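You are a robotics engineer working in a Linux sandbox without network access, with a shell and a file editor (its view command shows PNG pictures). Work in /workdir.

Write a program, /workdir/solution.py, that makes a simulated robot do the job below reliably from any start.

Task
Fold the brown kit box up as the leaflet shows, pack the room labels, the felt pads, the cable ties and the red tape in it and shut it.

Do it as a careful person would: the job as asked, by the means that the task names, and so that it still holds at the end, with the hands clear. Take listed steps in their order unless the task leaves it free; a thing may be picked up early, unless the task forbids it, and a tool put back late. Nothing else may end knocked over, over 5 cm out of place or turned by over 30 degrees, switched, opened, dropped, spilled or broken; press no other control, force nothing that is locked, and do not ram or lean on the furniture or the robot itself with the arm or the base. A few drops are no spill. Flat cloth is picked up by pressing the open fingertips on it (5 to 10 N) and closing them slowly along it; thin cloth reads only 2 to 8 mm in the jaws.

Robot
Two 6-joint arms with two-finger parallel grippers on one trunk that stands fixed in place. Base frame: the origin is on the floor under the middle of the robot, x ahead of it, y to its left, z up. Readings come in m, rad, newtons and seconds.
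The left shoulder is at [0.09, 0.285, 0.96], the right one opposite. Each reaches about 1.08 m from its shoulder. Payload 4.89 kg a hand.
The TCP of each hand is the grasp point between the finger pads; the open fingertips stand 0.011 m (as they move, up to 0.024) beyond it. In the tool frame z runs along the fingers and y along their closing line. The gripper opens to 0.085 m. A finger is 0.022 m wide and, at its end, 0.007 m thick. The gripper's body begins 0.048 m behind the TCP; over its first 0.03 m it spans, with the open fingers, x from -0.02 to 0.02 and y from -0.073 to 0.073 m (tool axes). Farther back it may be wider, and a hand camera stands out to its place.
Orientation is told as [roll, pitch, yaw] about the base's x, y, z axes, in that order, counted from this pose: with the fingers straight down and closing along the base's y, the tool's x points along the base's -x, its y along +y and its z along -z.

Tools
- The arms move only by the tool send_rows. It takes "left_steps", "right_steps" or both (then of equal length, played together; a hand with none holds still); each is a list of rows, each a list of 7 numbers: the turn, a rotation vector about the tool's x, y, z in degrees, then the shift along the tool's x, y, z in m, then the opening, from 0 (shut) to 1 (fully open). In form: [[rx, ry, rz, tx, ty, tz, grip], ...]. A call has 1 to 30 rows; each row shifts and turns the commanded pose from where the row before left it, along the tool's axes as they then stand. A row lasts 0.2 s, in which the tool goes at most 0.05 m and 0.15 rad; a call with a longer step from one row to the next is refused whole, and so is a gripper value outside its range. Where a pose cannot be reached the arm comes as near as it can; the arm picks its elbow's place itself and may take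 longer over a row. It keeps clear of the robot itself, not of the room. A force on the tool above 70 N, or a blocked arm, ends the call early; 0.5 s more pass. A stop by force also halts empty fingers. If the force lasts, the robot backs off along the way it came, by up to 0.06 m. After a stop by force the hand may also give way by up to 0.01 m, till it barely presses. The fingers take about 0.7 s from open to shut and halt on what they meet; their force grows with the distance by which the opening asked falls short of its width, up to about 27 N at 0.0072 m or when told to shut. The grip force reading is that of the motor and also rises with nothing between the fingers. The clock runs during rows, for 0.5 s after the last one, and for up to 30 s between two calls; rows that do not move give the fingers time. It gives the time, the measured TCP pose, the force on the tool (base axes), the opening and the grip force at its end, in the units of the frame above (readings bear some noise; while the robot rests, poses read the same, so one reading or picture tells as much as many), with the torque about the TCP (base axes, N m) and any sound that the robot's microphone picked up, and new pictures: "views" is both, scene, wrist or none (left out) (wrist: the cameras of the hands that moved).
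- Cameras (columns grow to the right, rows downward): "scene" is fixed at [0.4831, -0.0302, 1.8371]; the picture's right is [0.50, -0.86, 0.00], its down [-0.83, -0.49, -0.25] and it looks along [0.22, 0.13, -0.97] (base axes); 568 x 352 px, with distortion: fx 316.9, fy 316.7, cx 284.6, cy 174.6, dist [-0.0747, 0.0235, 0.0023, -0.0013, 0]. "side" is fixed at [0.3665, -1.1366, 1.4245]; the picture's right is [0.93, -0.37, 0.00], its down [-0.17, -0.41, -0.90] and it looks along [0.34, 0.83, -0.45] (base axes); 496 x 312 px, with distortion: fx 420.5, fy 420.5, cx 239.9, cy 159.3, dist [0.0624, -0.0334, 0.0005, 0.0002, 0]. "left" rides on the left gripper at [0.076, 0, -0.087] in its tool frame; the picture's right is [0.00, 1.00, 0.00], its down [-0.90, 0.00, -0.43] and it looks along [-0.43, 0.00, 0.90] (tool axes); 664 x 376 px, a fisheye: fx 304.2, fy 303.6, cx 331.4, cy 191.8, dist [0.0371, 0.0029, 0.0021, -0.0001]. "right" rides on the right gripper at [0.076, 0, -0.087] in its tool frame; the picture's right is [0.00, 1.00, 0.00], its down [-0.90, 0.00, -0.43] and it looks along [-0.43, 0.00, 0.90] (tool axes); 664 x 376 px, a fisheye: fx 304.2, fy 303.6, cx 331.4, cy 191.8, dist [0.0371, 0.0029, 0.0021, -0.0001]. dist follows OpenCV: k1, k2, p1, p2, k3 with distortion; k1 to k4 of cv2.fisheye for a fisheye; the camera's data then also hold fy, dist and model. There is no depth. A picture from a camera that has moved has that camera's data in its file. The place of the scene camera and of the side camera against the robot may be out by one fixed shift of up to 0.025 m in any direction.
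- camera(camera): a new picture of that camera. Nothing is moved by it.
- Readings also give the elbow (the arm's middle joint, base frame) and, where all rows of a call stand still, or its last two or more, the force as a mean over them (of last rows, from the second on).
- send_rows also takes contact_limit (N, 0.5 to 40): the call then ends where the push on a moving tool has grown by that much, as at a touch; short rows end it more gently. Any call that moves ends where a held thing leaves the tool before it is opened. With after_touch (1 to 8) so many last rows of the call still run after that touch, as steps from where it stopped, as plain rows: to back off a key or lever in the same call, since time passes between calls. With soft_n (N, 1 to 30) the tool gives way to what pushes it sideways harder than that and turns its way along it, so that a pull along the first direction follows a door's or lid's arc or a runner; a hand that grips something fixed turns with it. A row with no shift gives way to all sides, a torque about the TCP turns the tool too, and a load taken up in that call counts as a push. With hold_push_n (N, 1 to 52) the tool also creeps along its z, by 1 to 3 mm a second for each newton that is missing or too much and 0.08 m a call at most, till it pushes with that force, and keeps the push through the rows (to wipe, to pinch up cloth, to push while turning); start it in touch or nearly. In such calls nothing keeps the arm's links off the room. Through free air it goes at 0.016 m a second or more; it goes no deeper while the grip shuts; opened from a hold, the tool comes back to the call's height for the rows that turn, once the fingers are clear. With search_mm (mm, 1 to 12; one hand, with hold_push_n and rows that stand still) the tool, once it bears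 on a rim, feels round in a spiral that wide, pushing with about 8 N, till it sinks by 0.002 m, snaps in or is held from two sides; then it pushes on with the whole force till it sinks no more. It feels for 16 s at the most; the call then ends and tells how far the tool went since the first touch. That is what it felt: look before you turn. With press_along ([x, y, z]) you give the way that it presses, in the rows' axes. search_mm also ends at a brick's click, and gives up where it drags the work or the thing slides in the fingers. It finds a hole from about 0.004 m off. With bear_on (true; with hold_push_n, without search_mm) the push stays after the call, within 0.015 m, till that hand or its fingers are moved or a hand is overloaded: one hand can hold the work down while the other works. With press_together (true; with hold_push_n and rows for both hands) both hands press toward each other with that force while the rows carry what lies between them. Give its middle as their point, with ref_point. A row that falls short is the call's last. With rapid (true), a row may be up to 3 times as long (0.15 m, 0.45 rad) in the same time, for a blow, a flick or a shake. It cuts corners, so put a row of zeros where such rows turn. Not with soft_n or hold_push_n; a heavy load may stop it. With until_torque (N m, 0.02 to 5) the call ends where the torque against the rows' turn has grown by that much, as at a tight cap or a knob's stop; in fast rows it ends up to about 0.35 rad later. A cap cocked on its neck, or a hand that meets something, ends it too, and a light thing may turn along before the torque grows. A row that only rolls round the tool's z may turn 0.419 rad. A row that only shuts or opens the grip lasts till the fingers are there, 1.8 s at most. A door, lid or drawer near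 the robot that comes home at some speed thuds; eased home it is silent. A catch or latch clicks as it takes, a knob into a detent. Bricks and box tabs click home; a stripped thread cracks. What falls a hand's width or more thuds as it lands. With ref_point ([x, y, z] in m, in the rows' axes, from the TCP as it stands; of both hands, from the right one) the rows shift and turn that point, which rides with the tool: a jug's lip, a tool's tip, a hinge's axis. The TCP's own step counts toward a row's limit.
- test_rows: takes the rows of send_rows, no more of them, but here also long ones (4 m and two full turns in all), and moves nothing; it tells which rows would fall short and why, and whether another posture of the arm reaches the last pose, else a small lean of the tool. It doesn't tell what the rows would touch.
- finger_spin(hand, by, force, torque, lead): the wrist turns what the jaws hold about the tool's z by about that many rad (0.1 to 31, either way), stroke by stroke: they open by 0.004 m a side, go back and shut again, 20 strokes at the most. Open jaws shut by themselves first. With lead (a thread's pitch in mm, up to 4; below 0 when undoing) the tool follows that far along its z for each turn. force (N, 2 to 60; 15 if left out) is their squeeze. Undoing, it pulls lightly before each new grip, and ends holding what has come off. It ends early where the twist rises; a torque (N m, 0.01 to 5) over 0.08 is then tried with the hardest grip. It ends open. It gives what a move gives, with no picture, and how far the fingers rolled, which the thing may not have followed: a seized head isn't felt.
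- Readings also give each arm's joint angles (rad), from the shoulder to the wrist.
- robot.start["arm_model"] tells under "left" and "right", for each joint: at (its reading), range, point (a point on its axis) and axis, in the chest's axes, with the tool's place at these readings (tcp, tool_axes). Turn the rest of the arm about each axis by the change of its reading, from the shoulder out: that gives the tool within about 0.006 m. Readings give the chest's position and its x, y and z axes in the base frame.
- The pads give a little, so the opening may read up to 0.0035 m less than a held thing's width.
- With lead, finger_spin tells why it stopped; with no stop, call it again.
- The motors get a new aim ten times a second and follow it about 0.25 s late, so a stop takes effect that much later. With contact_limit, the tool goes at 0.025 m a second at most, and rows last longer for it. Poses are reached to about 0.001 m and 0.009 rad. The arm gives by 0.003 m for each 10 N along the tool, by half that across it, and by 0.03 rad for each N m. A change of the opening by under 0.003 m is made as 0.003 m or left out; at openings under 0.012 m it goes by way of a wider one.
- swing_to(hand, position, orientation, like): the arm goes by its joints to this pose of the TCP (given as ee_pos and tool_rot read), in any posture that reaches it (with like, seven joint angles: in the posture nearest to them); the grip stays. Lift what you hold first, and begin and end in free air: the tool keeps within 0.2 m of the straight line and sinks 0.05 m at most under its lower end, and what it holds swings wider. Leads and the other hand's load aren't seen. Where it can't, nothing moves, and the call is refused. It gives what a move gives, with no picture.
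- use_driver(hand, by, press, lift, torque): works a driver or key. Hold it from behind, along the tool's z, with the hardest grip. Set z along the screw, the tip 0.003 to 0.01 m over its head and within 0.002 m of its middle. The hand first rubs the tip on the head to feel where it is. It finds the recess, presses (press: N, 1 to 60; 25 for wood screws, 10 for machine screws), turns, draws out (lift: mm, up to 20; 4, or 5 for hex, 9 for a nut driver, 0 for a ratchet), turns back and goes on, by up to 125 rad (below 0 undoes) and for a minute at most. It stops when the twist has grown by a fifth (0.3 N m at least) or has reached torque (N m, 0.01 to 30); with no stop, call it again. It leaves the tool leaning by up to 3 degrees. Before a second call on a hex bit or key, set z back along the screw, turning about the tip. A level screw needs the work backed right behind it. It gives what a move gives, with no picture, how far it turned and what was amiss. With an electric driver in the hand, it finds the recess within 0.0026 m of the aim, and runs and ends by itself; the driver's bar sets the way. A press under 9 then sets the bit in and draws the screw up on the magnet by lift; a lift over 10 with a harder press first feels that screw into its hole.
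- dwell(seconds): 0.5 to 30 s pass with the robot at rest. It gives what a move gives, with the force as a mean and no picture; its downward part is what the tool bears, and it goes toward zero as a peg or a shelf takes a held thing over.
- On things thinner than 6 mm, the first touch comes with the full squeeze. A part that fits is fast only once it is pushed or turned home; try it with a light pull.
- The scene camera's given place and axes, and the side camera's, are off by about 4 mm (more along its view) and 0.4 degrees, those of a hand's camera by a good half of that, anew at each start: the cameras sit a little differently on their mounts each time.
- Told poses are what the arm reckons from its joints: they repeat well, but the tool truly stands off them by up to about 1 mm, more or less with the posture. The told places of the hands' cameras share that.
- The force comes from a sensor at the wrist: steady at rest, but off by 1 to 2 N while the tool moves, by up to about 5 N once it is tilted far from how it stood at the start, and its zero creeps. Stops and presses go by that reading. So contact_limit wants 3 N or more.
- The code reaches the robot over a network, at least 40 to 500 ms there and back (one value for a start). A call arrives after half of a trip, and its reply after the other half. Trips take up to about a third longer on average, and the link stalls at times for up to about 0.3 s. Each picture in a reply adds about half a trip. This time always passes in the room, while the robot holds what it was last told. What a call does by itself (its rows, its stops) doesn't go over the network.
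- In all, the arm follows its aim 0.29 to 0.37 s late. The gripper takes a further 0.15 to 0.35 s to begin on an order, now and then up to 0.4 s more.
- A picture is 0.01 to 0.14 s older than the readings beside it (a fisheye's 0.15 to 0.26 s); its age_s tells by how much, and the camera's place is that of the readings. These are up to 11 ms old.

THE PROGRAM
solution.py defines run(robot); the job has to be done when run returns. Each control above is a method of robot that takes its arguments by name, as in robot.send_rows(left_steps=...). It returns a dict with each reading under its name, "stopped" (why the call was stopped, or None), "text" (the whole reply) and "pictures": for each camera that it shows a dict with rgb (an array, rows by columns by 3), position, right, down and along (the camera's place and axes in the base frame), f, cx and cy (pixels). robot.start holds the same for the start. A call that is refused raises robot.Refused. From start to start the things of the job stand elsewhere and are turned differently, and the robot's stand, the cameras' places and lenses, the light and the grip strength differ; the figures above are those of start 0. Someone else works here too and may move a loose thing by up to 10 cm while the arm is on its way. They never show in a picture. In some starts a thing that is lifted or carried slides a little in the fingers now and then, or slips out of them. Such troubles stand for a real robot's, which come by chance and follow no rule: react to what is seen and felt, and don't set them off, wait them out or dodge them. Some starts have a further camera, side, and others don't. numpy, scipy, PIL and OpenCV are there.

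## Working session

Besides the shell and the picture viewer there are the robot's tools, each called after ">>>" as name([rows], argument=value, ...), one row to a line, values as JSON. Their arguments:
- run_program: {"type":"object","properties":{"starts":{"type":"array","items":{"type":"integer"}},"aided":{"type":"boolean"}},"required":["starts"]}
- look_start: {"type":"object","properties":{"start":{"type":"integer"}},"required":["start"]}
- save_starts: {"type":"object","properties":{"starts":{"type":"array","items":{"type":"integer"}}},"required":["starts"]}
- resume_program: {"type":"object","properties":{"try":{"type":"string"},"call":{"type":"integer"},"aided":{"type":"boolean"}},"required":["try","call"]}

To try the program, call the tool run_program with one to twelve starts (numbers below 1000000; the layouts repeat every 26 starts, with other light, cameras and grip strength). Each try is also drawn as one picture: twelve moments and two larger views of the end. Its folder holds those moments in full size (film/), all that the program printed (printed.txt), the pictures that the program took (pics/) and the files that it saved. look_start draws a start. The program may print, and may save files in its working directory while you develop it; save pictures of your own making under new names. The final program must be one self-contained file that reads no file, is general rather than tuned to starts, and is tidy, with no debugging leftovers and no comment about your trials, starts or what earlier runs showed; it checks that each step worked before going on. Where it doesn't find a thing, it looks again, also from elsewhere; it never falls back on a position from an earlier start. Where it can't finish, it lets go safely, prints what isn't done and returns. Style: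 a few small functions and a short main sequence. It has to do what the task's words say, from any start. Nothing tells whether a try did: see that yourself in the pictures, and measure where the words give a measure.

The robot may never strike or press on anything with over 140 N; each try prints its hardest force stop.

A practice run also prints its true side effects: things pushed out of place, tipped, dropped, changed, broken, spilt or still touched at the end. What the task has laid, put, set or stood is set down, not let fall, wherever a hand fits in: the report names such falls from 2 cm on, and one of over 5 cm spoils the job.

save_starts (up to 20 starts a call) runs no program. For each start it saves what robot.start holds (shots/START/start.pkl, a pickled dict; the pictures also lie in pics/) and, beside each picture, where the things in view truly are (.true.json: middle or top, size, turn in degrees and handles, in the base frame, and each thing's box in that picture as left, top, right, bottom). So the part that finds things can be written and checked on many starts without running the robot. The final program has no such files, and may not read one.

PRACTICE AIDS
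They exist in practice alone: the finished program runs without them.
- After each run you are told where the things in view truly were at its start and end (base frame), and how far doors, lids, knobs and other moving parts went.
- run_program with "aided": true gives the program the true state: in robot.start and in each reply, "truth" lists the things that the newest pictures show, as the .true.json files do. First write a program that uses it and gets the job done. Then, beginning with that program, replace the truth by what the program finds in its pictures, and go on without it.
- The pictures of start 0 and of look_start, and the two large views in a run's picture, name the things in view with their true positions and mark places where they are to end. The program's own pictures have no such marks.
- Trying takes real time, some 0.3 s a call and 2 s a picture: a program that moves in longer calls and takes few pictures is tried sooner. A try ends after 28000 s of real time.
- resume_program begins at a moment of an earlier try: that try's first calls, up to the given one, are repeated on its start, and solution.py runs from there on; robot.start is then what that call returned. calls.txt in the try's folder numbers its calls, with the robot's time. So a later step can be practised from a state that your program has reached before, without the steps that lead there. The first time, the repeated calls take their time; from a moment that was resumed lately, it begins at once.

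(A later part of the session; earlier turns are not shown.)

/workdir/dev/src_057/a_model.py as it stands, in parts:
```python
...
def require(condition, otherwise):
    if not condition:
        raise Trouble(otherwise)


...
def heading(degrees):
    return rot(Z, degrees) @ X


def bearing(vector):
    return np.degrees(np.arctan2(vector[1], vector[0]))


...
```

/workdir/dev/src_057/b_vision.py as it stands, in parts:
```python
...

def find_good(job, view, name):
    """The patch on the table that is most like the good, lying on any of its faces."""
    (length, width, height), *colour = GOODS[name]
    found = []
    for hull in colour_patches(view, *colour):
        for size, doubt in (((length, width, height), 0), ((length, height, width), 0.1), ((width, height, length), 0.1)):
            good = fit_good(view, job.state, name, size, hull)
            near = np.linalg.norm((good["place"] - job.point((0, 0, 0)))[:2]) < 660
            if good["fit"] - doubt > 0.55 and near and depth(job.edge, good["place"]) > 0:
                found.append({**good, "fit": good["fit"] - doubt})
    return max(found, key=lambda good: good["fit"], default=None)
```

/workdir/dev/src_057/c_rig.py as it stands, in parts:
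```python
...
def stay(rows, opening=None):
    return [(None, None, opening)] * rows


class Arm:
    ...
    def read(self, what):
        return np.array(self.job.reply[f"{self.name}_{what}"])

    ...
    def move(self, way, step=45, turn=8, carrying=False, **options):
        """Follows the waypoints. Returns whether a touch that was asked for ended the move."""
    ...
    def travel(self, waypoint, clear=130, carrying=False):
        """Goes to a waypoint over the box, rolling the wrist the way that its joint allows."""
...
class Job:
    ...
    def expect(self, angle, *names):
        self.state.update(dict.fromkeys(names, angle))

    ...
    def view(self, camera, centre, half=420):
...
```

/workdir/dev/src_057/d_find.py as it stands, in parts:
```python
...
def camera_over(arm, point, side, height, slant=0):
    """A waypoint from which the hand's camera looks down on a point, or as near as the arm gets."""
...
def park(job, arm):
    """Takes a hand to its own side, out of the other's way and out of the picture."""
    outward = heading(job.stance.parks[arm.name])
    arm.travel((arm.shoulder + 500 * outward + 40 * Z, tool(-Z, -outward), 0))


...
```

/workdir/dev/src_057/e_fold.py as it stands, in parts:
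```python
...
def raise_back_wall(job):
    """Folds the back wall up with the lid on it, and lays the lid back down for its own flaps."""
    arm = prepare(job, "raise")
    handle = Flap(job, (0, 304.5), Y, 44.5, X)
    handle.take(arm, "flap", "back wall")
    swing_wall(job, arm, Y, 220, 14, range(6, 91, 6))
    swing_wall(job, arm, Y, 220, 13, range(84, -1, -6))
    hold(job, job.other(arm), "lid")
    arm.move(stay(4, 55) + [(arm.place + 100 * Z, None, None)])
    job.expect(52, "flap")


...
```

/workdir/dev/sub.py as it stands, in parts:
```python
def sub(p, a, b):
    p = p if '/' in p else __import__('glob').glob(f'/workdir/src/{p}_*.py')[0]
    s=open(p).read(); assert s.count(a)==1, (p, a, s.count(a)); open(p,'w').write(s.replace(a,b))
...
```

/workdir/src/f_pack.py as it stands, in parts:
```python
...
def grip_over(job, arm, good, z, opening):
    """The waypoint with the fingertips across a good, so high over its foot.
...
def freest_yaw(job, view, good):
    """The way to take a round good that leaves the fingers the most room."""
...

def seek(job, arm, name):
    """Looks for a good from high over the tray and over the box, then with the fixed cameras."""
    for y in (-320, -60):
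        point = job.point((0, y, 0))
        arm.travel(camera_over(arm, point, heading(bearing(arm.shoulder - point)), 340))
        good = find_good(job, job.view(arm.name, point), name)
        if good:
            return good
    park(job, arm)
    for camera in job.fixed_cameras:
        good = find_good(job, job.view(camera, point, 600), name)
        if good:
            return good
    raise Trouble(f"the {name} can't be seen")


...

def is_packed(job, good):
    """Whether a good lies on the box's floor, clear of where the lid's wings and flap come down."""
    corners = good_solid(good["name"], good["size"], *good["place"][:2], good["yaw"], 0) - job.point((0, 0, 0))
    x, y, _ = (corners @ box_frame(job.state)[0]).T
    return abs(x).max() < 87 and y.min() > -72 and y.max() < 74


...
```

```bash
cd /workdir; cat > /tmp/e.py <<'E'
exec(open('dev/sub.py').read())
sub('e','''    arm.move(stay(4, 55) + [(arm.place + 100 * Z, None, None)])
    job.expect(52''','''    arm.move([(arm.place - 2 * Z, None, None)] + stay(3) + stay(4, 55) + [(arm.place + 100 * Z, None, None)])
    job.expect(52''')
s=open('src/f_pack.py').read()
a=s.index('def seek('); b=s.index('def is_packed(')
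s=s[:a]+'''def seek(job, arm, name, good=None):
    """The clearest sight of a good: the given one, or one from high over the tray or the box, or a fixed camera's."""
    for y in (-320, -60):
        if good and good["fit"] > 0.85:
            return good
        point = job.point((0, y, 0))
        arm.travel(camera_over(arm, point, heading(bearing(arm.shoulder - point)), 340))
        good = clearest([good, find_good(job, job.view(arm.name, point), name)])
    if not good:
        park(job, arm)
        good = clearest([find_good(job, job.view(camera, point, 600), name) for camera in job.fixed_cameras])
    require(good, f"the {name} can't be seen")
    return good


def hover(job, arm, name):
    """Looks at a good from close over it, until it is seen twice in the same place."""
    seen = job.goods.pop(name, None) or seek(job, arm, name)
    for _ in range(5):
        good = seen
        arm.travel(grip_over(job, arm, good, 115, min(good["size"][1] + 24, 85)))
        seen = seek(job, arm, name, find_good(job, job.view(arm.name, good["place"], 220), name))
        if seen["size"][0] == seen["size"][1]:
            seen["yaw"] = freest_yaw(job, job.last_view, {**seen, "yaw": good["yaw"]})
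        if np.linalg.norm(seen["place"] - good["place"]) < 8:
            break
    job.goods[name] = seen
    return seen


'''+s[b:]
open('src/f_pack.py','w').write(s)
sub('b','''    return max(found, key=lambda good: good["fit"], default=None)''','''    return clearest(found)''')
sub('b','''def find_good(''','''def clearest(sights):
    return max(filter(None, sights), key=lambda good: good["fit"], default=None)


def find_good(''')
E
python3 /tmp/e.py; dev/mk; python3 dev/mock.py 0 | tail -5;  python3 dev/mock.py 3 | tail -5
```

```text
The box is folded, packed and shut.
mock done: t=761 calls=248 pics=44
The box is folded, packed and shut.
mock done: t=956 calls=322 pics=55
```

```bash
cd /workdir; cat src/[a-z]_*.py > solution.py; cp solution.py dev/clean_065.py
```

```text
(no output)
```

>>> run_program(starts=[307,311,312,313,314,315,316,317,318,319,320,321])

```text
start 307: the program ran to its end; ended at 903 s after 316 calls; force stops 0; side effects: none; picture: runs/065_start307/film.png
truly, at the start (base frame, m): brown kit box middle [0.765, 0.047, 0.741], turned 180.0 degrees; room labels middle [0.913, 0.394, 0.753], turned -79.0 degrees; brown kit box inside top [0.765, 0.045, 0.743], turned 180.0 degrees; felt pads middle [0.855, 0.33, 0.754], turned -87.0 degrees; cable ties middle [0.722, 0.352, 0.753], turned -80.0 degrees; red tape middle [0.785, 0.386, 0.753], turned -82.0 degrees; brown kit box right back ear middle [0.641, -0.066, 0.741], turned to 0.0 degrees (shut 90.0, open 0.0); brown kit box back wall middle [0.765, -0.067, 0.741], turned to -0.0 degrees (shut 90.0, open 0.0); brown kit box right lid wing middle [0.652, -0.18, 0.741], turned to 0.0 degrees (shut 90.0, open 0.0); brown kit box right side middle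 [0.641, 0.047, 0.741], turned to -0.0 degrees (shut 90.0, open 0.0); brown kit box lid middle [0.765, -0.176, 0.741], turned to 0.0 degrees (shut 90.0, open 0.0); brown kit box left back ear middle [0.889, -0.066, 0.741], turned to 0.0 degrees (shut 90.0, open 0.0); brown kit box lid flap middle [0.765, -0.281, 0.741], turned to 0.0 degrees (shut 90.0, open 0.0); brown kit box right front ear middle [0.641, 0.159, 0.741], turned to -0.0 degrees (shut 90.0, open 0.0); brown kit box left lid wing middle [0.879, -0.18, 0.741], turned to 0.0 degrees (shut 90.0, open 0.0); brown kit box front wall middle [0.765, 0.161, 0.741], turned to -0.0 degrees (shut 90.0, open 0.0)
truly, at the end (base frame, m): brown kit box middle [0.733, -0.042, 0.741], turned 179.0 degrees; room labels middle [0.692, -0.071, 0.752], turned -1.0 degrees; brown kit box inside top [0.733, -0.043, 0.743], turned 179.0 degrees; felt pads middle [0.772, -0.07, 0.753], turned 0.0 degrees; cable ties middle [0.692, -0.014, 0.752], turned -1.0 degrees; red tape middle [0.767, -0.01, 0.752], turned -114.0 degrees; brown kit box right lid wing middle [0.641, -0.044, 0.775], turned to 90.7 degrees (shut 90.0, open 0.0); brown kit box right side middle [0.636, -0.04, 0.769], turned to 89.3 degrees (shut 90.0, open 0.0); brown kit box wall top middle [0.734, 0.042, 0.797], turned to 89.1 degrees (shut 90.0, open 0.0); brown kit box lid middle [0.733, -0.049, 0.796], turned to 92.4 degrees (shut 90.0, open 0.0); brown kit box right front ear middle [0.667, 0.043, 0.769], turned to 89.6 degrees (shut 90.0, open 0.0); brown kit box lid flap middle [0.734, 0.034, 0.773], turned to 86.1 degrees (shut 90.0, open 0.0); brown kit box inner wall middle [0.734, 0.039, 0.77], turned to 91.4 degrees (shut 90.0, open 0.0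); brown kit box front wall middle [0.734, 0.045, 0.769], turned to 89.5 degrees (shut 90.0, open 0.0); brown kit box right back ear middle [0.664, -0.124, 0.769], turned to 89.5 degrees (shut 90.0, open 0.0); brown kit box back wall middle [0.732, -0.129, 0.769], turned to 87.7 degrees (shut 90.0, open 0.0)
truly, parts that move: brown kit box right back ear turns from 90 (shut) to 0 (open) degrees: 0 at the start, -27.9 to 146.6 on the way, 89.5 at the end; brown kit box back wall turns from 90 (shut) to 0 (open) degrees: -0 at the start, -0 to 90.5 on the way, 87.7 at the end; brown kit box right lid wing turns from 90 (shut) to 0 (open) degrees: 0 at the start, 0 to 153.1 on the way, 90.7 at the end; brown kit box right side turns from 90 (shut) to 0 (open) degrees: -0 at the start, -0 to 146.7 on the way, 89.3 at the end; brown kit box lid turns from 90 (shut) to 0 (open) degrees: 0 at the start, -1.7 to 92.5 on the way, 92.4 at the end; brown kit box left back ear turns from 90 (shut) to 0 (open) degrees: 0 at the start, -23.8 to 145.9 on the way, 89.5 at the end; brown kit box lid flap turns from 90 (shut) to 0 (open) degrees: 0 at the start, -1.9 to 105.2 on the way, 86.1 at the end; brown kit box right front ear turns from 90 (shut) to 0 (open) degrees: -0 at the start, -27.9 to 149.1 on the way, 89.6 at the end
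The box is folded, packed and shut.

start 311: the program ran to its end; ended at 851 s after 299 calls; force stops 0; side effects: none; picture: runs/065_start311/film.png
truly, at the start (base frame, m): brown kit box middle [0.808, -0.068, 0.741], turned 154.0 degrees; room labels middle [0.781, 0.25, 0.753], turned -166.0 degrees; brown kit box inside top [0.808, -0.069, 0.743], turned 154.0 degrees; felt pads middle [0.714, 0.305, 0.754], turned -174.0 degrees; cable ties middle [0.729, 0.439, 0.753], turned -167.0 degrees; red tape middle [0.766, 0.378, 0.753], turned -169.0 degrees; brown kit box right back ear middle [0.648, -0.116, 0.741], turned to 0.0 degrees (shut 90.0, open 0.0); goods tray middle [0.738, 0.339, 0.746], turned -169.0 degrees; brown kit box right side middle [0.696, -0.014, 0.741], turned to 0.0 degrees (shut 90.0, open 0.0); brown kit box right lid wing middle [0.608, -0.223, 0.741], turned to 0.0 degrees (shut 90.0, open 0.0); brown kit box back wall middle [0.759, -0.171, 0.741], turned to -0.0 degrees (shut 90.0, open 0.0); brown kit box right front ear middle [0.745, 0.087, 0.741], turned to -0.0 degrees (shut 90.0, open 0.0); brown kit box lid middle [0.712, -0.269, 0.741], turned to 0.0 degrees (shut 90.0, open 0.0); brown kit box lid flap middle [0.667, -0.363, 0.741], turned to 0.0 degrees (shut 90.0, open 0.0); brown kit box front wall middle [0.858, 0.035, 0.741], turned to -0.0 degrees (shut 90.0, open 0.0)
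truly, at the end (base frame, m): brown kit box middle [0.711, -0.041, 0.741], turned 179.0 degrees; room labels middle [0.672, -0.069, 0.752], turned 179.0 degrees; brown kit box inside top [0.711, -0.043, 0.743], turned 179.0 degrees; felt pads middle [0.752, -0.068, 0.753], turned 179.0 degrees; cable ties middle [0.674, -0.011, 0.752], turned 179.0 degrees; red tape middle [0.747, -0.008, 0.752], turned 68.0 degrees; brown kit box right lid wing middle [0.619, -0.043, 0.775], turned to 90.5 degrees (shut 90.0, open 0.0); brown kit box right side middle [0.614, -0.039, 0.769], turned to 89.3 degrees (shut 90.0, open 0.0); brown kit box wall top middle [0.712, 0.043, 0.797], turned to 89.8 degrees (shut 90.0, open 0.0); brown kit box lid middle [0.711, -0.048, 0.796], turned to 92.5 degrees (shut 90.0, open 0.0); brown kit box right front ear middle [0.645, 0.044, 0.769], turned to 89.6 degrees (shut 90.0, open 0.0); brown kit box lid flap middle [0.712, 0.035, 0.773], turned to 86.1 degrees (shut 90.0, open 0.0); brown kit box inner wall middle [0.712, 0.039, 0.769], turned to 90.7 degrees (shut 90.0, open 0.0); brown kit box front wall middle [0.713, 0.046, 0.769], turned to 89.5 degrees (shut 90.0, open 0.0); brown kit box right back ear middle [0.642, -0.123, 0.769], turned to 89.5 degrees (shut 90.0, open 0.0); brown kit box back wall middle [0.71, -0.129, 0.769], turned to 87.7 degrees (shut 90.0, open 0.0)
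truly, parts that move: brown kit box right back ear turns from 90 (shut) to 0 (open) degrees: 0 at the start, -27.9 to 148.7 on the way, 89.5 at the end; brown kit box right side turns from 90 (shut) to 0 (open) degrees: 0 at the start, 0 to 146.8 on the way, 89.3 at the end; brown kit box right lid wing turns from 90 (shut) to 0 (open) degrees: 0 at the start, 0 to 152.8 on the way, 90.5 at the end; brown kit box back wall turns from 90 (shut) to 0 (open) degrees: -0 at the start, -0.1 to 90.5 on the way, 87.7 at the end; brown kit box right front ear turns from 90 (shut) to 0 (open) degrees: -0 at the start, -27.9 to 146.4 on the way, 89.6 at the end; brown kit box lid turns from 90 (shut) to 0 (open) degrees: 0 at the start, -0.9 to 92.5 on the way, 92.5 at the end; brown kit box lid flap turns from 90 (shut) to 0 (open) degrees: 0 at the start, -1.1 to 109.2 on the way, 86.1 at the end; brown kit box front wall turns from 90 (shut) to 0 (open) degrees: -0 at the start, -0.1 to 90.8 on the way, 89.5 at the end
The box is folded, packed and shut.

start 312: the program ran to its end; ended at 893 s after 295 calls; force stops 0; side effects: none; picture: runs/065_start312/film.png
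truly, at the start (base frame, m): brown kit box middle [0.773, -0.065, 0.741], turned 152.0 degrees; room labels middle [0.895, 0.31, 0.753], turned -87.0 degrees; brown kit box inside top [0.772, -0.066, 0.743], turned 152.0 degrees; felt pads middle [0.828, 0.255, 0.754], turned -95.0 degrees; cable ties middle [0.7, 0.295, 0.753], turned -88.0 degrees; red tape middle [0.767, 0.32, 0.753], turned -90.0 degrees; brown kit box right back ear middle [0.61, -0.105, 0.741], turned to 0.0 degrees (shut 90.0, open 0.0); brown kit box right lid wing middle [0.565, -0.21, 0.741], turned to 0.0 degrees (shut 90.0, open 0.0); brown kit box right side middle [0.663, -0.006, 0.741], turned to 0.0 degrees (shut 90.0, open 0.0); brown kit box back wall middle [0.718, -0.165, 0.741], turned to -0.0 degrees (shut 90.0, open 0.0); brown kit box lid middle [0.666, -0.261, 0.741], turned to -0.0 degrees (shut 90.0, open 0.0); brown kit box lid flap middle [0.617, -0.353, 0.741], turned to 0.0 degrees (shut 90.0, open 0.0); brown kit box right front ear middle [0.717, 0.093, 0.741], turned to -0.0 degrees (shut 90.0, open 0.0)
truly, at the end (base frame, m): brown kit box middle [0.706, -0.037, 0.741], turned 179.0 degrees; room labels middle [0.668, -0.065, 0.752], turned 0.0 degrees; brown kit box inside top [0.706, -0.039, 0.743], turned 179.0 degrees; felt pads middle [0.745, -0.064, 0.753], turned 0.0 degrees; cable ties middle [0.669, -0.009, 0.752], turned 0.0 degrees; red tape middle [0.742, -0.005, 0.752], turned 127.0 degrees; brown kit box right lid wing middle [0.614, -0.04, 0.775], turned to 91.0 degrees (shut 90.0, open 0.0); brown kit box wall top middle [0.707, 0.046, 0.797], turned to 88.9 degrees (shut 90.0, open 0.0); brown kit box right side middle [0.609, -0.036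, 0.769], turned to 89.3 degrees (shut 90.0, open 0.0); brown kit box lid middle [0.706, -0.044, 0.796], turned to 92.4 degrees (shut 90.0, open 0.0); brown kit box right front ear middle [0.64, 0.047, 0.769], turned to 89.6 degrees (shut 90.0, open 0.0); brown kit box lid flap middle [0.707, 0.039, 0.773], turned to 86.1 degrees (shut 90.0, open 0.0); brown kit box inner wall middle [0.707, 0.043, 0.77], turned to 91.6 degrees (shut 90.0, open 0.0); brown kit box front wall middle [0.707, 0.05, 0.769], turned to 89.5 degrees (shut 90.0, open 0.0); brown kit box right back ear middle [0.638, -0.12, 0.769], turned to 89.5 degrees (shut 90.0, open 0.0); brown kit box back wall middle [0.705, -0.125, 0.769], turned to 87.7 degrees (shut 90.0, open 0.0)
truly, parts that move: brown kit box right back ear turns from 90 (shut) to 0 (open) degrees: 0 at the start, -26.7 to 147.6 on the way, 89.5 at the end; brown kit box right lid wing turns from 90 (shut) to 0 (open) degrees: 0 at the start, 0 to 153.6 on the way, 91 at the end; brown kit box right side turns from 90 (shut) to 0 (open) degrees: 0 at the start, 0 to 145.9 on the way, 89.3 at the end; brown kit box back wall turns from 90 (shut) to 0 (open) degrees: -0 at the start, -0.6 to 90.5 on the way, 87.7 at the end; brown kit box lid turns from 90 (shut) to 0 (open) degrees: -0 at the start, -1.1 to 92.5 on the way, 92.4 at the end; brown kit box lid flap turns from 90 (shut) to 0 (open) degrees: 0 at the start, -1.3 to 103.6 on the way, 86.1 at the end; brown kit box right front ear turns from 90 (shut) to 0 (open) degrees: -0 at the start, -26.7 to 147 on the way, 89.6 at the end; brown kit box left lid wing turns from 90 (shut) to 0 (open) degrees: 0 at the start, 0 to 153.4 on the way, 90.9 at the end
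The box is folded, packed and shut.

start 313: the program ran to its end; ended at 844 s after 302 calls; force stops 0; side effects: none; picture: runs/065_start313/film.png
truly, at the start (base frame, m): brown kit box middle [0.831, 0.005, 0.741], turned 179.0 degrees; room labels middle [0.89, 0.394, 0.753], turned -89.0 degrees; brown kit box inside top [0.831, 0.004, 0.743], turned 179.0 degrees; felt pads middle [0.821, 0.341, 0.754], turned -97.0 degrees; cable ties middle [0.694, 0.386, 0.753], turned -90.0 degrees; red tape middle [0.762, 0.408, 0.753], turned -92.0 degrees; goods tray middle [0.794, 0.372, 0.746], turned -92.0 degrees; brown kit box right back ear middle [0.706, -0.106, 0.741], turned to 0.0 degrees (shut 90.0, open 0.0); brown kit box right side middle [0.707, 0.007, 0.741], turned to 0.0 degrees (shut 90.0, open 0.0); brown kit box right front ear middle [0.708, 0.119, 0.741], turned to -0.0 degrees (shut 90.0, open 0.0); brown kit box right lid wing middle [0.715, -0.22, 0.741], turned to 0.0 degrees (shut 90.0, open 0.0); brown kit box inner wall middle [0.833, 0.181, 0.741], turned to -0.0 degrees (shut 90.0, open 0.0); brown kit box wall top middle [0.832, 0.151, 0.741], turned to -0.0 degrees (shut 90.0, open 0.0); brown kit box back wall middle [0.83, -0.109, 0.741], turned to -0.0 degrees (shut 90.0, open 0.0); brown kit box front wall middle [0.832, 0.12, 0.741], turned to -0.0 degrees (shut 90.0, open 0.0); brown kit box lid middle [0.828, -0.218, 0.741], turned to 0.0 degrees (shut 90.0, open 0.0)
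truly, at the end (base frame, m): brown kit box middle [0.714, -0.044, 0.741], turned 179.0 degrees; room labels middle [0.675, -0.072, 0.752], turned 0.0 degrees; brown kit box inside top [0.714, -0.046, 0.743], turned 179.0 degrees; felt pads middle [0.752, -0.071, 0.753], turned 179.0 degrees; cable ties middle [0.677, -0.014, 0.752], turned -1.0 degrees; red tape middle [0.749, -0.011, 0.752], turned -112.0 degrees; brown kit box right lid wing middle [0.622, -0.046, 0.775], turned to 89.7 degrees (shut 90.0, open 0.0); brown kit box right side middle [0.617, -0.042, 0.769], turned to 89.3 degrees (shut 90.0, open 0.0); brown kit box wall top middle [0.715, 0.04, 0.797], turned to 88.5 degrees (shut 90.0, open 0.0); brown kit box lid middle [0.714, -0.051, 0.796], turned to 92.4 degrees (shut 90.0, open 0.0); brown kit box right front ear middle [0.648, 0.041, 0.769], turned to 89.6 degrees (shut 90.0, open 0.0); brown kit box lid flap middle [0.715, 0.032, 0.773], turned to 86.1 degrees (shut 90.0, open 0.0); brown kit box inner wall middle [0.715, 0.036, 0.77], turned to 92.0 degrees (shut 90.0, open 0.0); brown kit box front wall middle [0.715, 0.043, 0.769], turned to 89.5 degrees (shut 90.0, open 0.0); brown kit box right back ear middle [0.645, -0.126, 0.769], turned to 89.5 degrees (shut 90.0, open 0.0); brown kit box back wall middle [0.713, -0.132, 0.769], turned to 87.7 degrees (shut 90.0, open 0.0)
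truly, parts that move: brown kit box right back ear turns from 90 (shut) to 0 (open) degrees: 0 at the start, -27.3 to 146.8 on the way, 89.5 at the end; brown kit box right side turns from 90 (shut) to 0 (open) degrees: 0 at the start, 0 to 146.1 on the way, 89.3 at the end; brown kit box right front ear turns from 90 (shut) to 0 (open) degrees: -0 at the start, -27.4 to 148.5 on the way, 89.6 at the end; brown kit box right lid wing turns from 90 (shut) to 0 (open) degrees: 0 at the start, 0 to 151.2 on the way, 89.7 at the end; brown kit box inner wall turns from 90 (shut) to 0 (open) degrees: -0 at the start, -0 to 125.3 on the way, 92 at the end; brown kit box wall top turns from 90 (shut) to 0 (open) degrees: -0 at the start, -1.2 to 91.4 on the way, 88.5 at the end; brown kit box back wall turns from 90 (shut) to 0 (open) degrees: -0 at the start, -0.1 to 90.5 on the way, 87.7 at the end; brown kit box front wall turns from 90 (shut) to 0 (open) degrees: -0 at the start, -0.1 to 90.7 on the way, 89.5 at the end
The box is folded, packed and shut.

start 314: the program ran to its end; ended at 883 s after 298 calls; force stops 0; side effects: none; picture: runs/065_start314/film.png
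truly, at the start (base frame, m): brown kit box middle [0.763, -0.087, 0.741], turned 165.0 degrees; room labels middle [0.864, 0.357, 0.753], turned -81.0 degrees; brown kit box inside top [0.762, -0.089, 0.743], turned 165.0 degrees; felt pads middle [0.803, 0.295, 0.754], turned -89.0 degrees; cable ties middle [0.672, 0.322, 0.753], turned -82.0 degrees; red tape middle [0.736, 0.353, 0.753], turned -84.0 degrees; brown kit box right side middle [0.643, -0.054, 0.741], turned to 0.0 degrees (shut 90.0, open 0.0); brown kit box right back ear middle [0.613, -0.163, 0.741], turned to 0.0 degrees (shut 90.0, open 0.0); brown kit box right front ear middle [0.673, 0.054, 0.741], turned to -0.0 degrees (shut 90.0, open 0.0); brown kit box right lid wing middle [0.593, -0.276, 0.741], turned to 0.0 degrees (shut 90.0, open 0.0); brown kit box back wall middle [0.732, -0.197, 0.741], turned to -0.0 degrees (shut 90.0, open 0.0); brown kit box front wall middle [0.793, 0.023, 0.741], turned to -0.0 degrees (shut 90.0, open 0.0); brown kit box lid middle [0.703, -0.302, 0.741], turned to 0.0 degrees (shut 90.0, open 0.0); brown kit box wall top middle [0.801, 0.053, 0.741], turned to -0.0 degrees (shut 90.0, open 0.0); brown kit box inner wall middle [0.809, 0.082, 0.741], turned to -0.0 degrees (shut 90.0, open 0.0); goods tray middle [0.772, 0.322, 0.746], turned -84.0 degrees
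truly, at the end (base frame, m): brown kit box middle [0.71, -0.041, 0.741], turned 179.0 degrees; room labels middle [0.67, -0.071, 0.752], turned 0.0 degrees; brown kit box inside top [0.71, -0.043, 0.743], turned 179.0 degrees; felt pads middle [0.75, -0.069, 0.753], turned 0.0 degrees; cable ties middle [0.671, -0.013, 0.752], turned 0.0 degrees; red tape middle [0.746, -0.008, 0.752], turned 129.0 degrees; brown kit box right lid wing middle [0.618, -0.043, 0.775], turned to 90.5 degrees (shut 90.0, open 0.0); brown kit box wall top middle [0.711, 0.042, 0.797], turned to 88.7 degrees (shut 90.0, open 0.0); brown kit box lid middle [0.71, -0.048, 0.796], turned to 92.4 degrees (shut 90.0, open 0.0); brown kit box right side middle [0.613, -0.04, 0.769], turned to 89.3 degrees (shut 90.0, open 0.0); brown kit box right front ear middle [0.644, 0.043, 0.769], turned to 89.6 degrees (shut 90.0, open 0.0); brown kit box lid flap middle [0.711, 0.035, 0.773], turned to 86.1 degrees (shut 90.0, open 0.0); brown kit box inner wall middle [0.711, 0.039, 0.77], turned to 91.8 degrees (shut 90.0, open 0.0); brown kit box front wall middle [0.711, 0.046, 0.769], turned to 89.5 degrees (shut 90.0, open 0.0); brown kit box right back ear middle [0.641, -0.124, 0.769], turned to 89.5 degrees (shut 90.0, open 0.0); brown kit box back wall middle [0.709, -0.129, 0.769], turned to 87.7 degrees (shut 90.0, open 0.0)
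truly, parts that move: brown kit box right side turns from 90 (shut) to 0 (open) degrees: 0 at the start, 0 to 146.8 on the way, 89.3 at the end; brown kit box right back ear turns from 90 (shut) to 0 (open) degrees: 0 at the start, -27.9 to 146.3 on the way, 89.5 at the end; brown kit box right front ear turns from 90 (shut) to 0 (open) degrees: -0 at the start, -27.9 to 147.3 on the way, 89.6 at the end; brown kit box right lid wing turns from 90 (shut) to 0 (open) degrees: 0 at the start, 0 to 152.8 on the way, 90.5 at the end; brown kit box back wall turns from 90 (shut) to 0 (open) degrees: -0 at the start, -0.2 to 90.5 on the way, 87.7 at the end; brown kit box front wall turns from 90 (shut) to 0 (open) degrees: -0 at the start, -0.1 to 90.6 on the way, 89.5 at the end; brown kit box lid turns from 90 (shut) to 0 (open) degrees: 0 at the start, -1 to 92.5 on the way, 92.4 at the end; brown kit box wall top turns from 90 (shut) to 0 (open) degrees: -0 at the start, -0.9 to 91.4 on the way, 88.7 at the end
The box is folded, packed and shut.

start 315: the program ran to its end; ended at 1090 s after 350 calls; force stops 0; side effects: none; picture: runs/065_start315/film.png
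truly, at the start (base frame, m): brown kit box middle [0.459, -0.62, 0.741], turned 159.0 degrees; room labels middle [0.696, -0.392, 0.753], turned 145.0 degrees; brown kit box inside top [0.459, -0.622, 0.743], turned 159.0 degrees; felt pads middle [0.694, -0.305, 0.754], turned 137.0 degrees; cable ties middle [0.804, -0.229, 0.753], turned 144.0 degrees; red tape middle [0.782, -0.297, 0.753], turned 142.0 degrees; brown kit box front wall middle [0.5, -0.513, 0.741], turned to -0.0 degrees (shut 90.0, open 0.0); brown kit box wall top middle [0.511, -0.485, 0.741], turned to -0.0 degrees (shut 90.0, open 0.0); brown kit box right front ear middle [0.384, -0.471, 0.741], turned to -0.0 degrees (shut 90.0, open 0.0); brown kit box inner wall middle [0.522, -0.456, 0.741], turned to -0.0 degrees (shut 90.0, open 0.0); brown kit box right side middle [0.343, -0.576, 0.741], turned to 0.0 degrees (shut 90.0, open 0.0); brown kit box left front ear middle [0.615, -0.559, 0.741], turned to -0.0 degrees (shut 90.0, open 0.0); brown kit box left side middle [0.575, -0.664, 0.741], turned to 0.0 degrees (shut 90.0, open 0.0); brown kit box back wall middle [0.419, -0.727, 0.741], turned to -0.0 degrees (shut 90.0, open 0.0); brown kit box right back ear middle [0.303, -0.681, 0.741], turned to 0.0 degrees (shut 90.0, open 0.0); brown kit box left back ear middle [0.535, -0.77, 0.741], turned to 0.0 degrees (shut 90.0, open 0.0)
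truly, at the end (base frame, m): brown kit box middle [0.525, -0.483, 0.741], turned 136.0 degrees; room labels middle [0.476, -0.476, 0.752], turned 135.0 degrees; brown kit box inside top [0.523, -0.485, 0.743], turned 136.0 degrees; felt pads middle [0.535, -0.529, 0.753], turned 136.0 degrees; cable ties middle [0.517, -0.434, 0.752], turned 135.0 degrees; red tape middle [0.573, -0.482, 0.752], turned 17.0 degrees; brown kit box right lid wing middle [0.456, -0.422, 0.774], turned to 90.0 degrees (shut 90.0, open 0.0); brown kit box wall top middle [0.583, -0.424, 0.797], turned to 86.7 degrees (shut 90.0, open 0.0); brown kit box right side middle [0.455, -0.416, 0.769], turned to 89.4 degrees (shut 90.0, open 0.0); brown kit box lid middle [0.52, -0.489, 0.796], turned to 92.7 degrees (shut 90.0, open 0.0); brown kit box right front ear middle [0.535, -0.377, 0.769], turned to 89.6 degrees (shut 90.0, open 0.0); brown kit box lid flap middle [0.578, -0.429, 0.772], turned to 85.8 degrees (shut 90.0, open 0.0); brown kit box inner wall middle [0.581, -0.426, 0.77], turned to 93.7 degrees (shut 90.0, open 0.0); brown kit box front wall middle [0.585, -0.421, 0.769], turned to 89.5 degrees (shut 90.0, open 0.0); brown kit box right back ear middle [0.418, -0.496, 0.769], turned to 89.5 degrees (shut 90.0, open 0.0); brown kit box back wall middle [0.463, -0.546, 0.769], turned to 87.7 degrees (shut 90.0, open 0.0)
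truly, parts that move: brown kit box front wall turns from 90 (shut) to 0 (open) degrees: -0 at the start, -0.1 to 90.5 on the way, 89.5 at the end; brown kit box wall top turns from 90 (shut) to 0 (open) degrees: -0 at the start, -1.3 to 89.9 on the way, 86.7 at the end; brown kit box right front ear turns from 90 (shut) to 0 (open) degrees: -0 at the start, -27.9 to 146.3 on the way, 89.6 at the end; brown kit box inner wall turns from 90 (shut) to 0 (open) degrees: -0 at the start, -0 to 125 on the way, 93.7 at the end; brown kit box right side turns from 90 (shut) to 0 (open) degrees: 0 at the start, 0 to 146.9 on the way, 89.4 at the end; brown kit box left front ear turns from 90 (shut) to 0 (open) degrees: -0 at the start, -25.9 to 147.2 on the way, 89.6 at the end; brown kit box left side turns from 90 (shut) to 0 (open) degrees: 0 at the start, 0 to 145.6 on the way, 89.7 at the end; brown kit box back wall turns from 90 (shut) to 0 (open) degrees: -0 at the start, -0.4 to 90.5 on the way, 87.7 at the end
The box is folded, packed and shut.

start 316: the program ran to its end; ended at 942 s after 295 calls; force stops 0; side effects: none; picture: runs/065_start316/film.png
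truly, at the start (base frame, m): brown kit box middle [0.788, -0.102, 0.741], turned -156.0 degrees; room labels middle [0.889, 0.337, 0.753], turned -93.0 degrees; brown kit box inside top [0.789, -0.104, 0.743], turned -156.0 degrees; felt pads middle [0.816, 0.289, 0.754], turned -101.0 degrees; cable ties middle [0.693, 0.341, 0.753], turned -94.0 degrees; red tape middle [0.762, 0.359, 0.753], turned -96.0 degrees; brown kit box right front ear middle [0.629, -0.05, 0.741], turned to -0.0 degrees (shut 90.0, open 0.0); brown kit box right side middle [0.675, -0.153, 0.741], turned to 0.0 degrees (shut 90.0, open 0.0)
truly, at the end (base frame, m): brown kit box middle [0.712, -0.035, 0.741], turned 180.0 degrees; room labels middle [0.672, -0.064, 0.752], turned 0.0 degrees; brown kit box inside top [0.712, -0.037, 0.743], turned 180.0 degrees; felt pads middle [0.754, -0.061, 0.753], turned 180.0 degrees; cable ties middle [0.674, -0.005, 0.752], turned 0.0 degrees; red tape middle [0.748, -0.001, 0.752], turned 122.0 degrees; brown kit box right lid wing middle [0.621, -0.039, 0.775], turned to 90.5 degrees (shut 90.0, open 0.0); brown kit box wall top middle [0.713, 0.048, 0.797], turned to 89.9 degrees (shut 90.0, open 0.0); brown kit box right side middle [0.616, -0.035, 0.769], turned to 89.3 degrees (shut 90.0, open 0.0); brown kit box lid middle [0.712, -0.043, 0.796], turned to 92.5 degrees (shut 90.0, open 0.0); brown kit box right front ear middle [0.645, 0.048, 0.769], turned to 89.6 degrees (shut 90.0, open 0.0); brown kit box lid flap middle [0.713, 0.04, 0.773], turned to 86.1 degrees (shut 90.0, open 0.0); brown kit box inner wall middle [0.713, 0.045, 0.769], turned to 90.5 degrees (shut 90.0, open 0.0); brown kit box front wall middle [0.713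, 0.051, 0.769], turned to 89.5 degrees (shut 90.0, open 0.0); brown kit box right back ear middle [0.644, -0.119, 0.769], turned to 89.5 degrees (shut 90.0, open 0.0); brown kit box back wall middle [0.712, -0.123, 0.769], turned to 87.7 degrees (shut 90.0, open 0.0)
truly, parts that move: brown kit box right front ear turns from 90 (shut) to 0 (open) degrees: -0 at the start, -27.8 to 148.4 on the way, 89.6 at the end; brown kit box right side turns from 90 (shut) to 0 (open) degrees: 0 at the start, 0 to 146.2 on the way, 89.3 at the end; brown kit box right back ear turns from 90 (shut) to 0 (open) degrees: 0 at the start, -27.8 to 146.3 on the way, 89.5 at the end; brown kit box right lid wing turns from 90 (shut) to 0 (open) degrees: 0 at the start, 0 to 152.6 on the way, 90.5 at the end; brown kit box lid turns from 90 (shut) to 0 (open) degrees: 0 at the start, -0.9 to 92.5 on the way, 92.5 at the end; brown kit box back wall turns from 90 (shut) to 0 (open) degrees: -0 at the start, -0.5 to 90.5 on the way, 87.7 at the end; brown kit box lid flap turns from 90 (shut) to 0 (open) degrees: 0 at the start, -0.8 to 106.6 on the way, 86.1 at the end; brown kit box left back ear turns from 90 (shut) to 0 (open) degrees: 0 at the start, -24.9 to 146.9 on the way, 89.5 at the end
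The box is folded, packed and shut.

start 317: the program ran to its end; ended at 892 s after 314 calls; force stops 0; side effects: sundry labels was dropped, not set down; room labels was let fall 5 cm into its place; picture: runs/065_start317/film.png
truly, at the start (base frame, m): brown kit box middle [0.816, 0.022, 0.741], turned -174.0 degrees; room labels middle [0.87, 0.344, 0.753], turned -86.0 degrees; brown kit box inside top [0.816, 0.02, 0.743], turned -174.0 degrees; felt pads middle [0.804, 0.287, 0.754], turned -94.0 degrees; cable ties middle [0.676, 0.324, 0.753], turned -87.0 degrees; red tape middle [0.742, 0.351, 0.753], turned -89.0 degrees; brown kit box right back ear middle [0.704, -0.103, 0.741], turned to 0.0 degrees (shut 90.0, open 0.0); brown kit box right side middle [0.692, 0.009, 0.741], turned to 0.0 degrees (shut 90.0, open 0.0); brown kit box right lid wing middle [0.727, -0.216, 0.741], turned to 0.0 degrees (shut 90.0, open 0.0); brown kit box back wall middle [0.828, -0.092, 0.741], turned to -0.0 degrees (shut 90.0, open 0.0); brown kit box right front ear middle [0.681, 0.121, 0.741], turned to -0.0 degrees (shut 90.0, open 0.0); brown kit box lid middle [0.839, -0.2, 0.741], turned to 0.0 degrees (shut 90.0, open 0.0); brown kit box front wall middle [0.804, 0.136, 0.741], turned to -0.0 degrees (shut 90.0, open 0.0); brown kit box lid flap middle [0.85, -0.304, 0.741], turned to 0.0 degrees (shut 90.0, open 0.0); brown kit box wall top middle [0.801, 0.166, 0.741], turned to -0.0 degrees (shut 90.0, open 0.0); goods tray middle [0.776, 0.317, 0.746], turned -89.0 degrees
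truly, at the end (base frame, m): brown kit box middle [0.709, -0.042, 0.741], turned -180.0 degrees; room labels middle [0.67, -0.073, 0.752], turned 0.0 degrees; brown kit box inside top [0.709, -0.044, 0.743], turned -180.0 degrees; felt pads middle [0.747, -0.069, 0.753], turned 1.0 degrees; cable ties middle [0.67, -0.015, 0.752], turned 1.0 degrees; red tape middle [0.744, -0.008, 0.752], turned -109.0 degrees; brown kit box right lid wing middle [0.617, -0.046, 0.775], turned to 90.4 degrees (shut 90.0, open 0.0); brown kit box wall top middle [0.709, 0.041, 0.797], turned to 88.6 degrees (shut 90.0, open 0.0); brown kit box lid middle [0.709, -0.05, 0.796], turned to 92.4 degrees (shut 90.0, open 0.0); brown kit box right side middle [0.612, -0.043, 0.769], turned to 89.3 degrees (shut 90.0, open 0.0); brown kit box right front ear middle [0.641, 0.041, 0.769], turned to 89.6 degrees (shut 90.0, open 0.0); brown kit box lid flap middle [0.709, 0.033, 0.773], turned to 86.1 degrees (shut 90.0, open 0.0); brown kit box inner wall middle [0.709, 0.038, 0.77], turned to 91.8 degrees (shut 90.0, open 0.0); brown kit box front wall middle [0.709, 0.044, 0.769], turned to 89.5 degrees (shut 90.0, open 0.0); brown kit box right back ear middle [0.642, -0.126, 0.769], turned to 89.5 degrees (shut 90.0, open 0.0); brown kit box back wall middle [0.709, -0.13, 0.769], turned to 87.7 degrees (shut 90.0, open 0.0)
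truly, parts that move: brown kit box right back ear turns from 90 (shut) to 0 (open) degrees: 0 at the start, -26.2 to 145.9 on the way, 89.5 at the end; brown kit box right side turns from 90 (shut) to 0 (open) degrees: 0 at the start, 0 to 145.7 on the way, 89.3 at the end; brown kit box right lid wing turns from 90 (shut) to 0 (open) degrees: 0 at the start, 0 to 152.6 on the way, 90.4 at the end; brown kit box back wall turns from 90 (shut) to 0 (open) degrees: -0 at the start, -0 to 90.4 on the way, 87.7 at the end; brown kit box right front ear turns from 90 (shut) to 0 (open) degrees: -0 at the start, -26.3 to 147.8 on the way, 89.6 at the end; brown kit box lid turns from 90 (shut) to 0 (open) degrees: 0 at the start, -1 to 92.5 on the way, 92.4 at the end; brown kit box front wall turns from 90 (shut) to 0 (open) degrees: -0 at the start, -0.1 to 90.7 on the way, 89.5 at the end; brown kit box lid flap turns from 90 (shut) to 0 (open) degrees: 0 at the start, -1.2 to 105.5 on the way, 86.1 at the end
pack room labels: stopped in row 16 (left hand): the held thing left the tool; the commanded pose is now the measured one
The box is folded, packed and shut.

start 318: the program ran to its end; ended at 864 s after 295 calls; force stops 0; side effects: none; picture: runs/065_start318/film.png
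truly, at the start (base frame, m): brown kit box middle [0.823, -0.036, 0.741], turned 156.0 degrees; room labels middle [0.702, 0.484, 0.753], turned 11.0 degrees; brown kit box inside top [0.823, -0.037, 0.743], turned 156.0 degrees; felt pads middle [0.765, 0.425, 0.754], turned 3.0 degrees; cable ties middle [0.743, 0.293, 0.753], turned 10.0 degrees; red tape middle [0.709, 0.356, 0.753], turned 8.0 degrees; goods tray middle [0.739, 0.393, 0.746], turned 8.0 degrees; brown kit box right back ear middle [0.664, -0.089, 0.741], turned to 0.0 degrees (shut 90.0, open 0.0); brown kit box right lid wing middle [0.628, -0.198, 0.741], turned to 0.0 degrees (shut 90.0, open 0.0); brown kit box right side middle [0.71, 0.014, 0.741], turned to 0.0 degrees (shut 90.0, open 0.0); brown kit box back wall middle [0.777, -0.141, 0.741], turned to -0.0 degrees (shut 90.0, open 0.0); brown kit box lid middle [0.733, -0.24, 0.741], turned to 0.0 degrees (shut 90.0, open 0.0); brown kit box right front ear middle [0.755, 0.117, 0.741], turned to -0.0 degrees (shut 90.0, open 0.0); brown kit box lid flap middle [0.691, -0.336, 0.741], turned to 0.0 degrees (shut 90.0, open 0.0)
truly, at the end (base frame, m): brown kit box middle [0.713, -0.034, 0.741], turned 180.0 degrees; room labels middle [0.672, -0.066, 0.752], turned -1.0 degrees; brown kit box inside top [0.713, -0.036, 0.743], turned 180.0 degrees; felt pads middle [0.752, -0.063, 0.753], turned -1.0 degrees; cable ties middle [0.674, -0.006, 0.752], turned -1.0 degrees; red tape middle [0.748, 0.0, 0.752], turned -15.0 degrees; brown kit box right lid wing middle [0.621, -0.038, 0.775], turned to 89.9 degrees (shut 90.0, open 0.0); brown kit box wall top middle [0.713, 0.049, 0.797], turned to 90.0 degrees (shut 90.0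, open 0.0); brown kit box right side middle [0.616, -0.034, 0.769], turned to 89.3 degrees (shut 90.0, open 0.0); brown kit box lid middle [0.713, -0.042, 0.796], turned to 92.5 degrees (shut 90.0, open 0.0); brown kit box right front ear middle [0.646, 0.049, 0.769], turned to 89.6 degrees (shut 90.0, open 0.0); brown kit box lid flap middle [0.713, 0.041, 0.773], turned to 86.1 degrees (shut 90.0, open 0.0); brown kit box inner wall middle [0.713, 0.046, 0.769], turned to 90.5 degrees (shut 90.0, open 0.0); brown kit box front wall middle [0.713, 0.052, 0.769], turned to 89.5 degrees (shut 90.0, open 0.0); brown kit box right back ear middle [0.645, -0.118, 0.769], turned to 89.5 degrees (shut 90.0, open 0.0); brown kit box back wall middle [0.712, -0.122, 0.769], turned to 87.7 degrees (shut 90.0, open 0.0)
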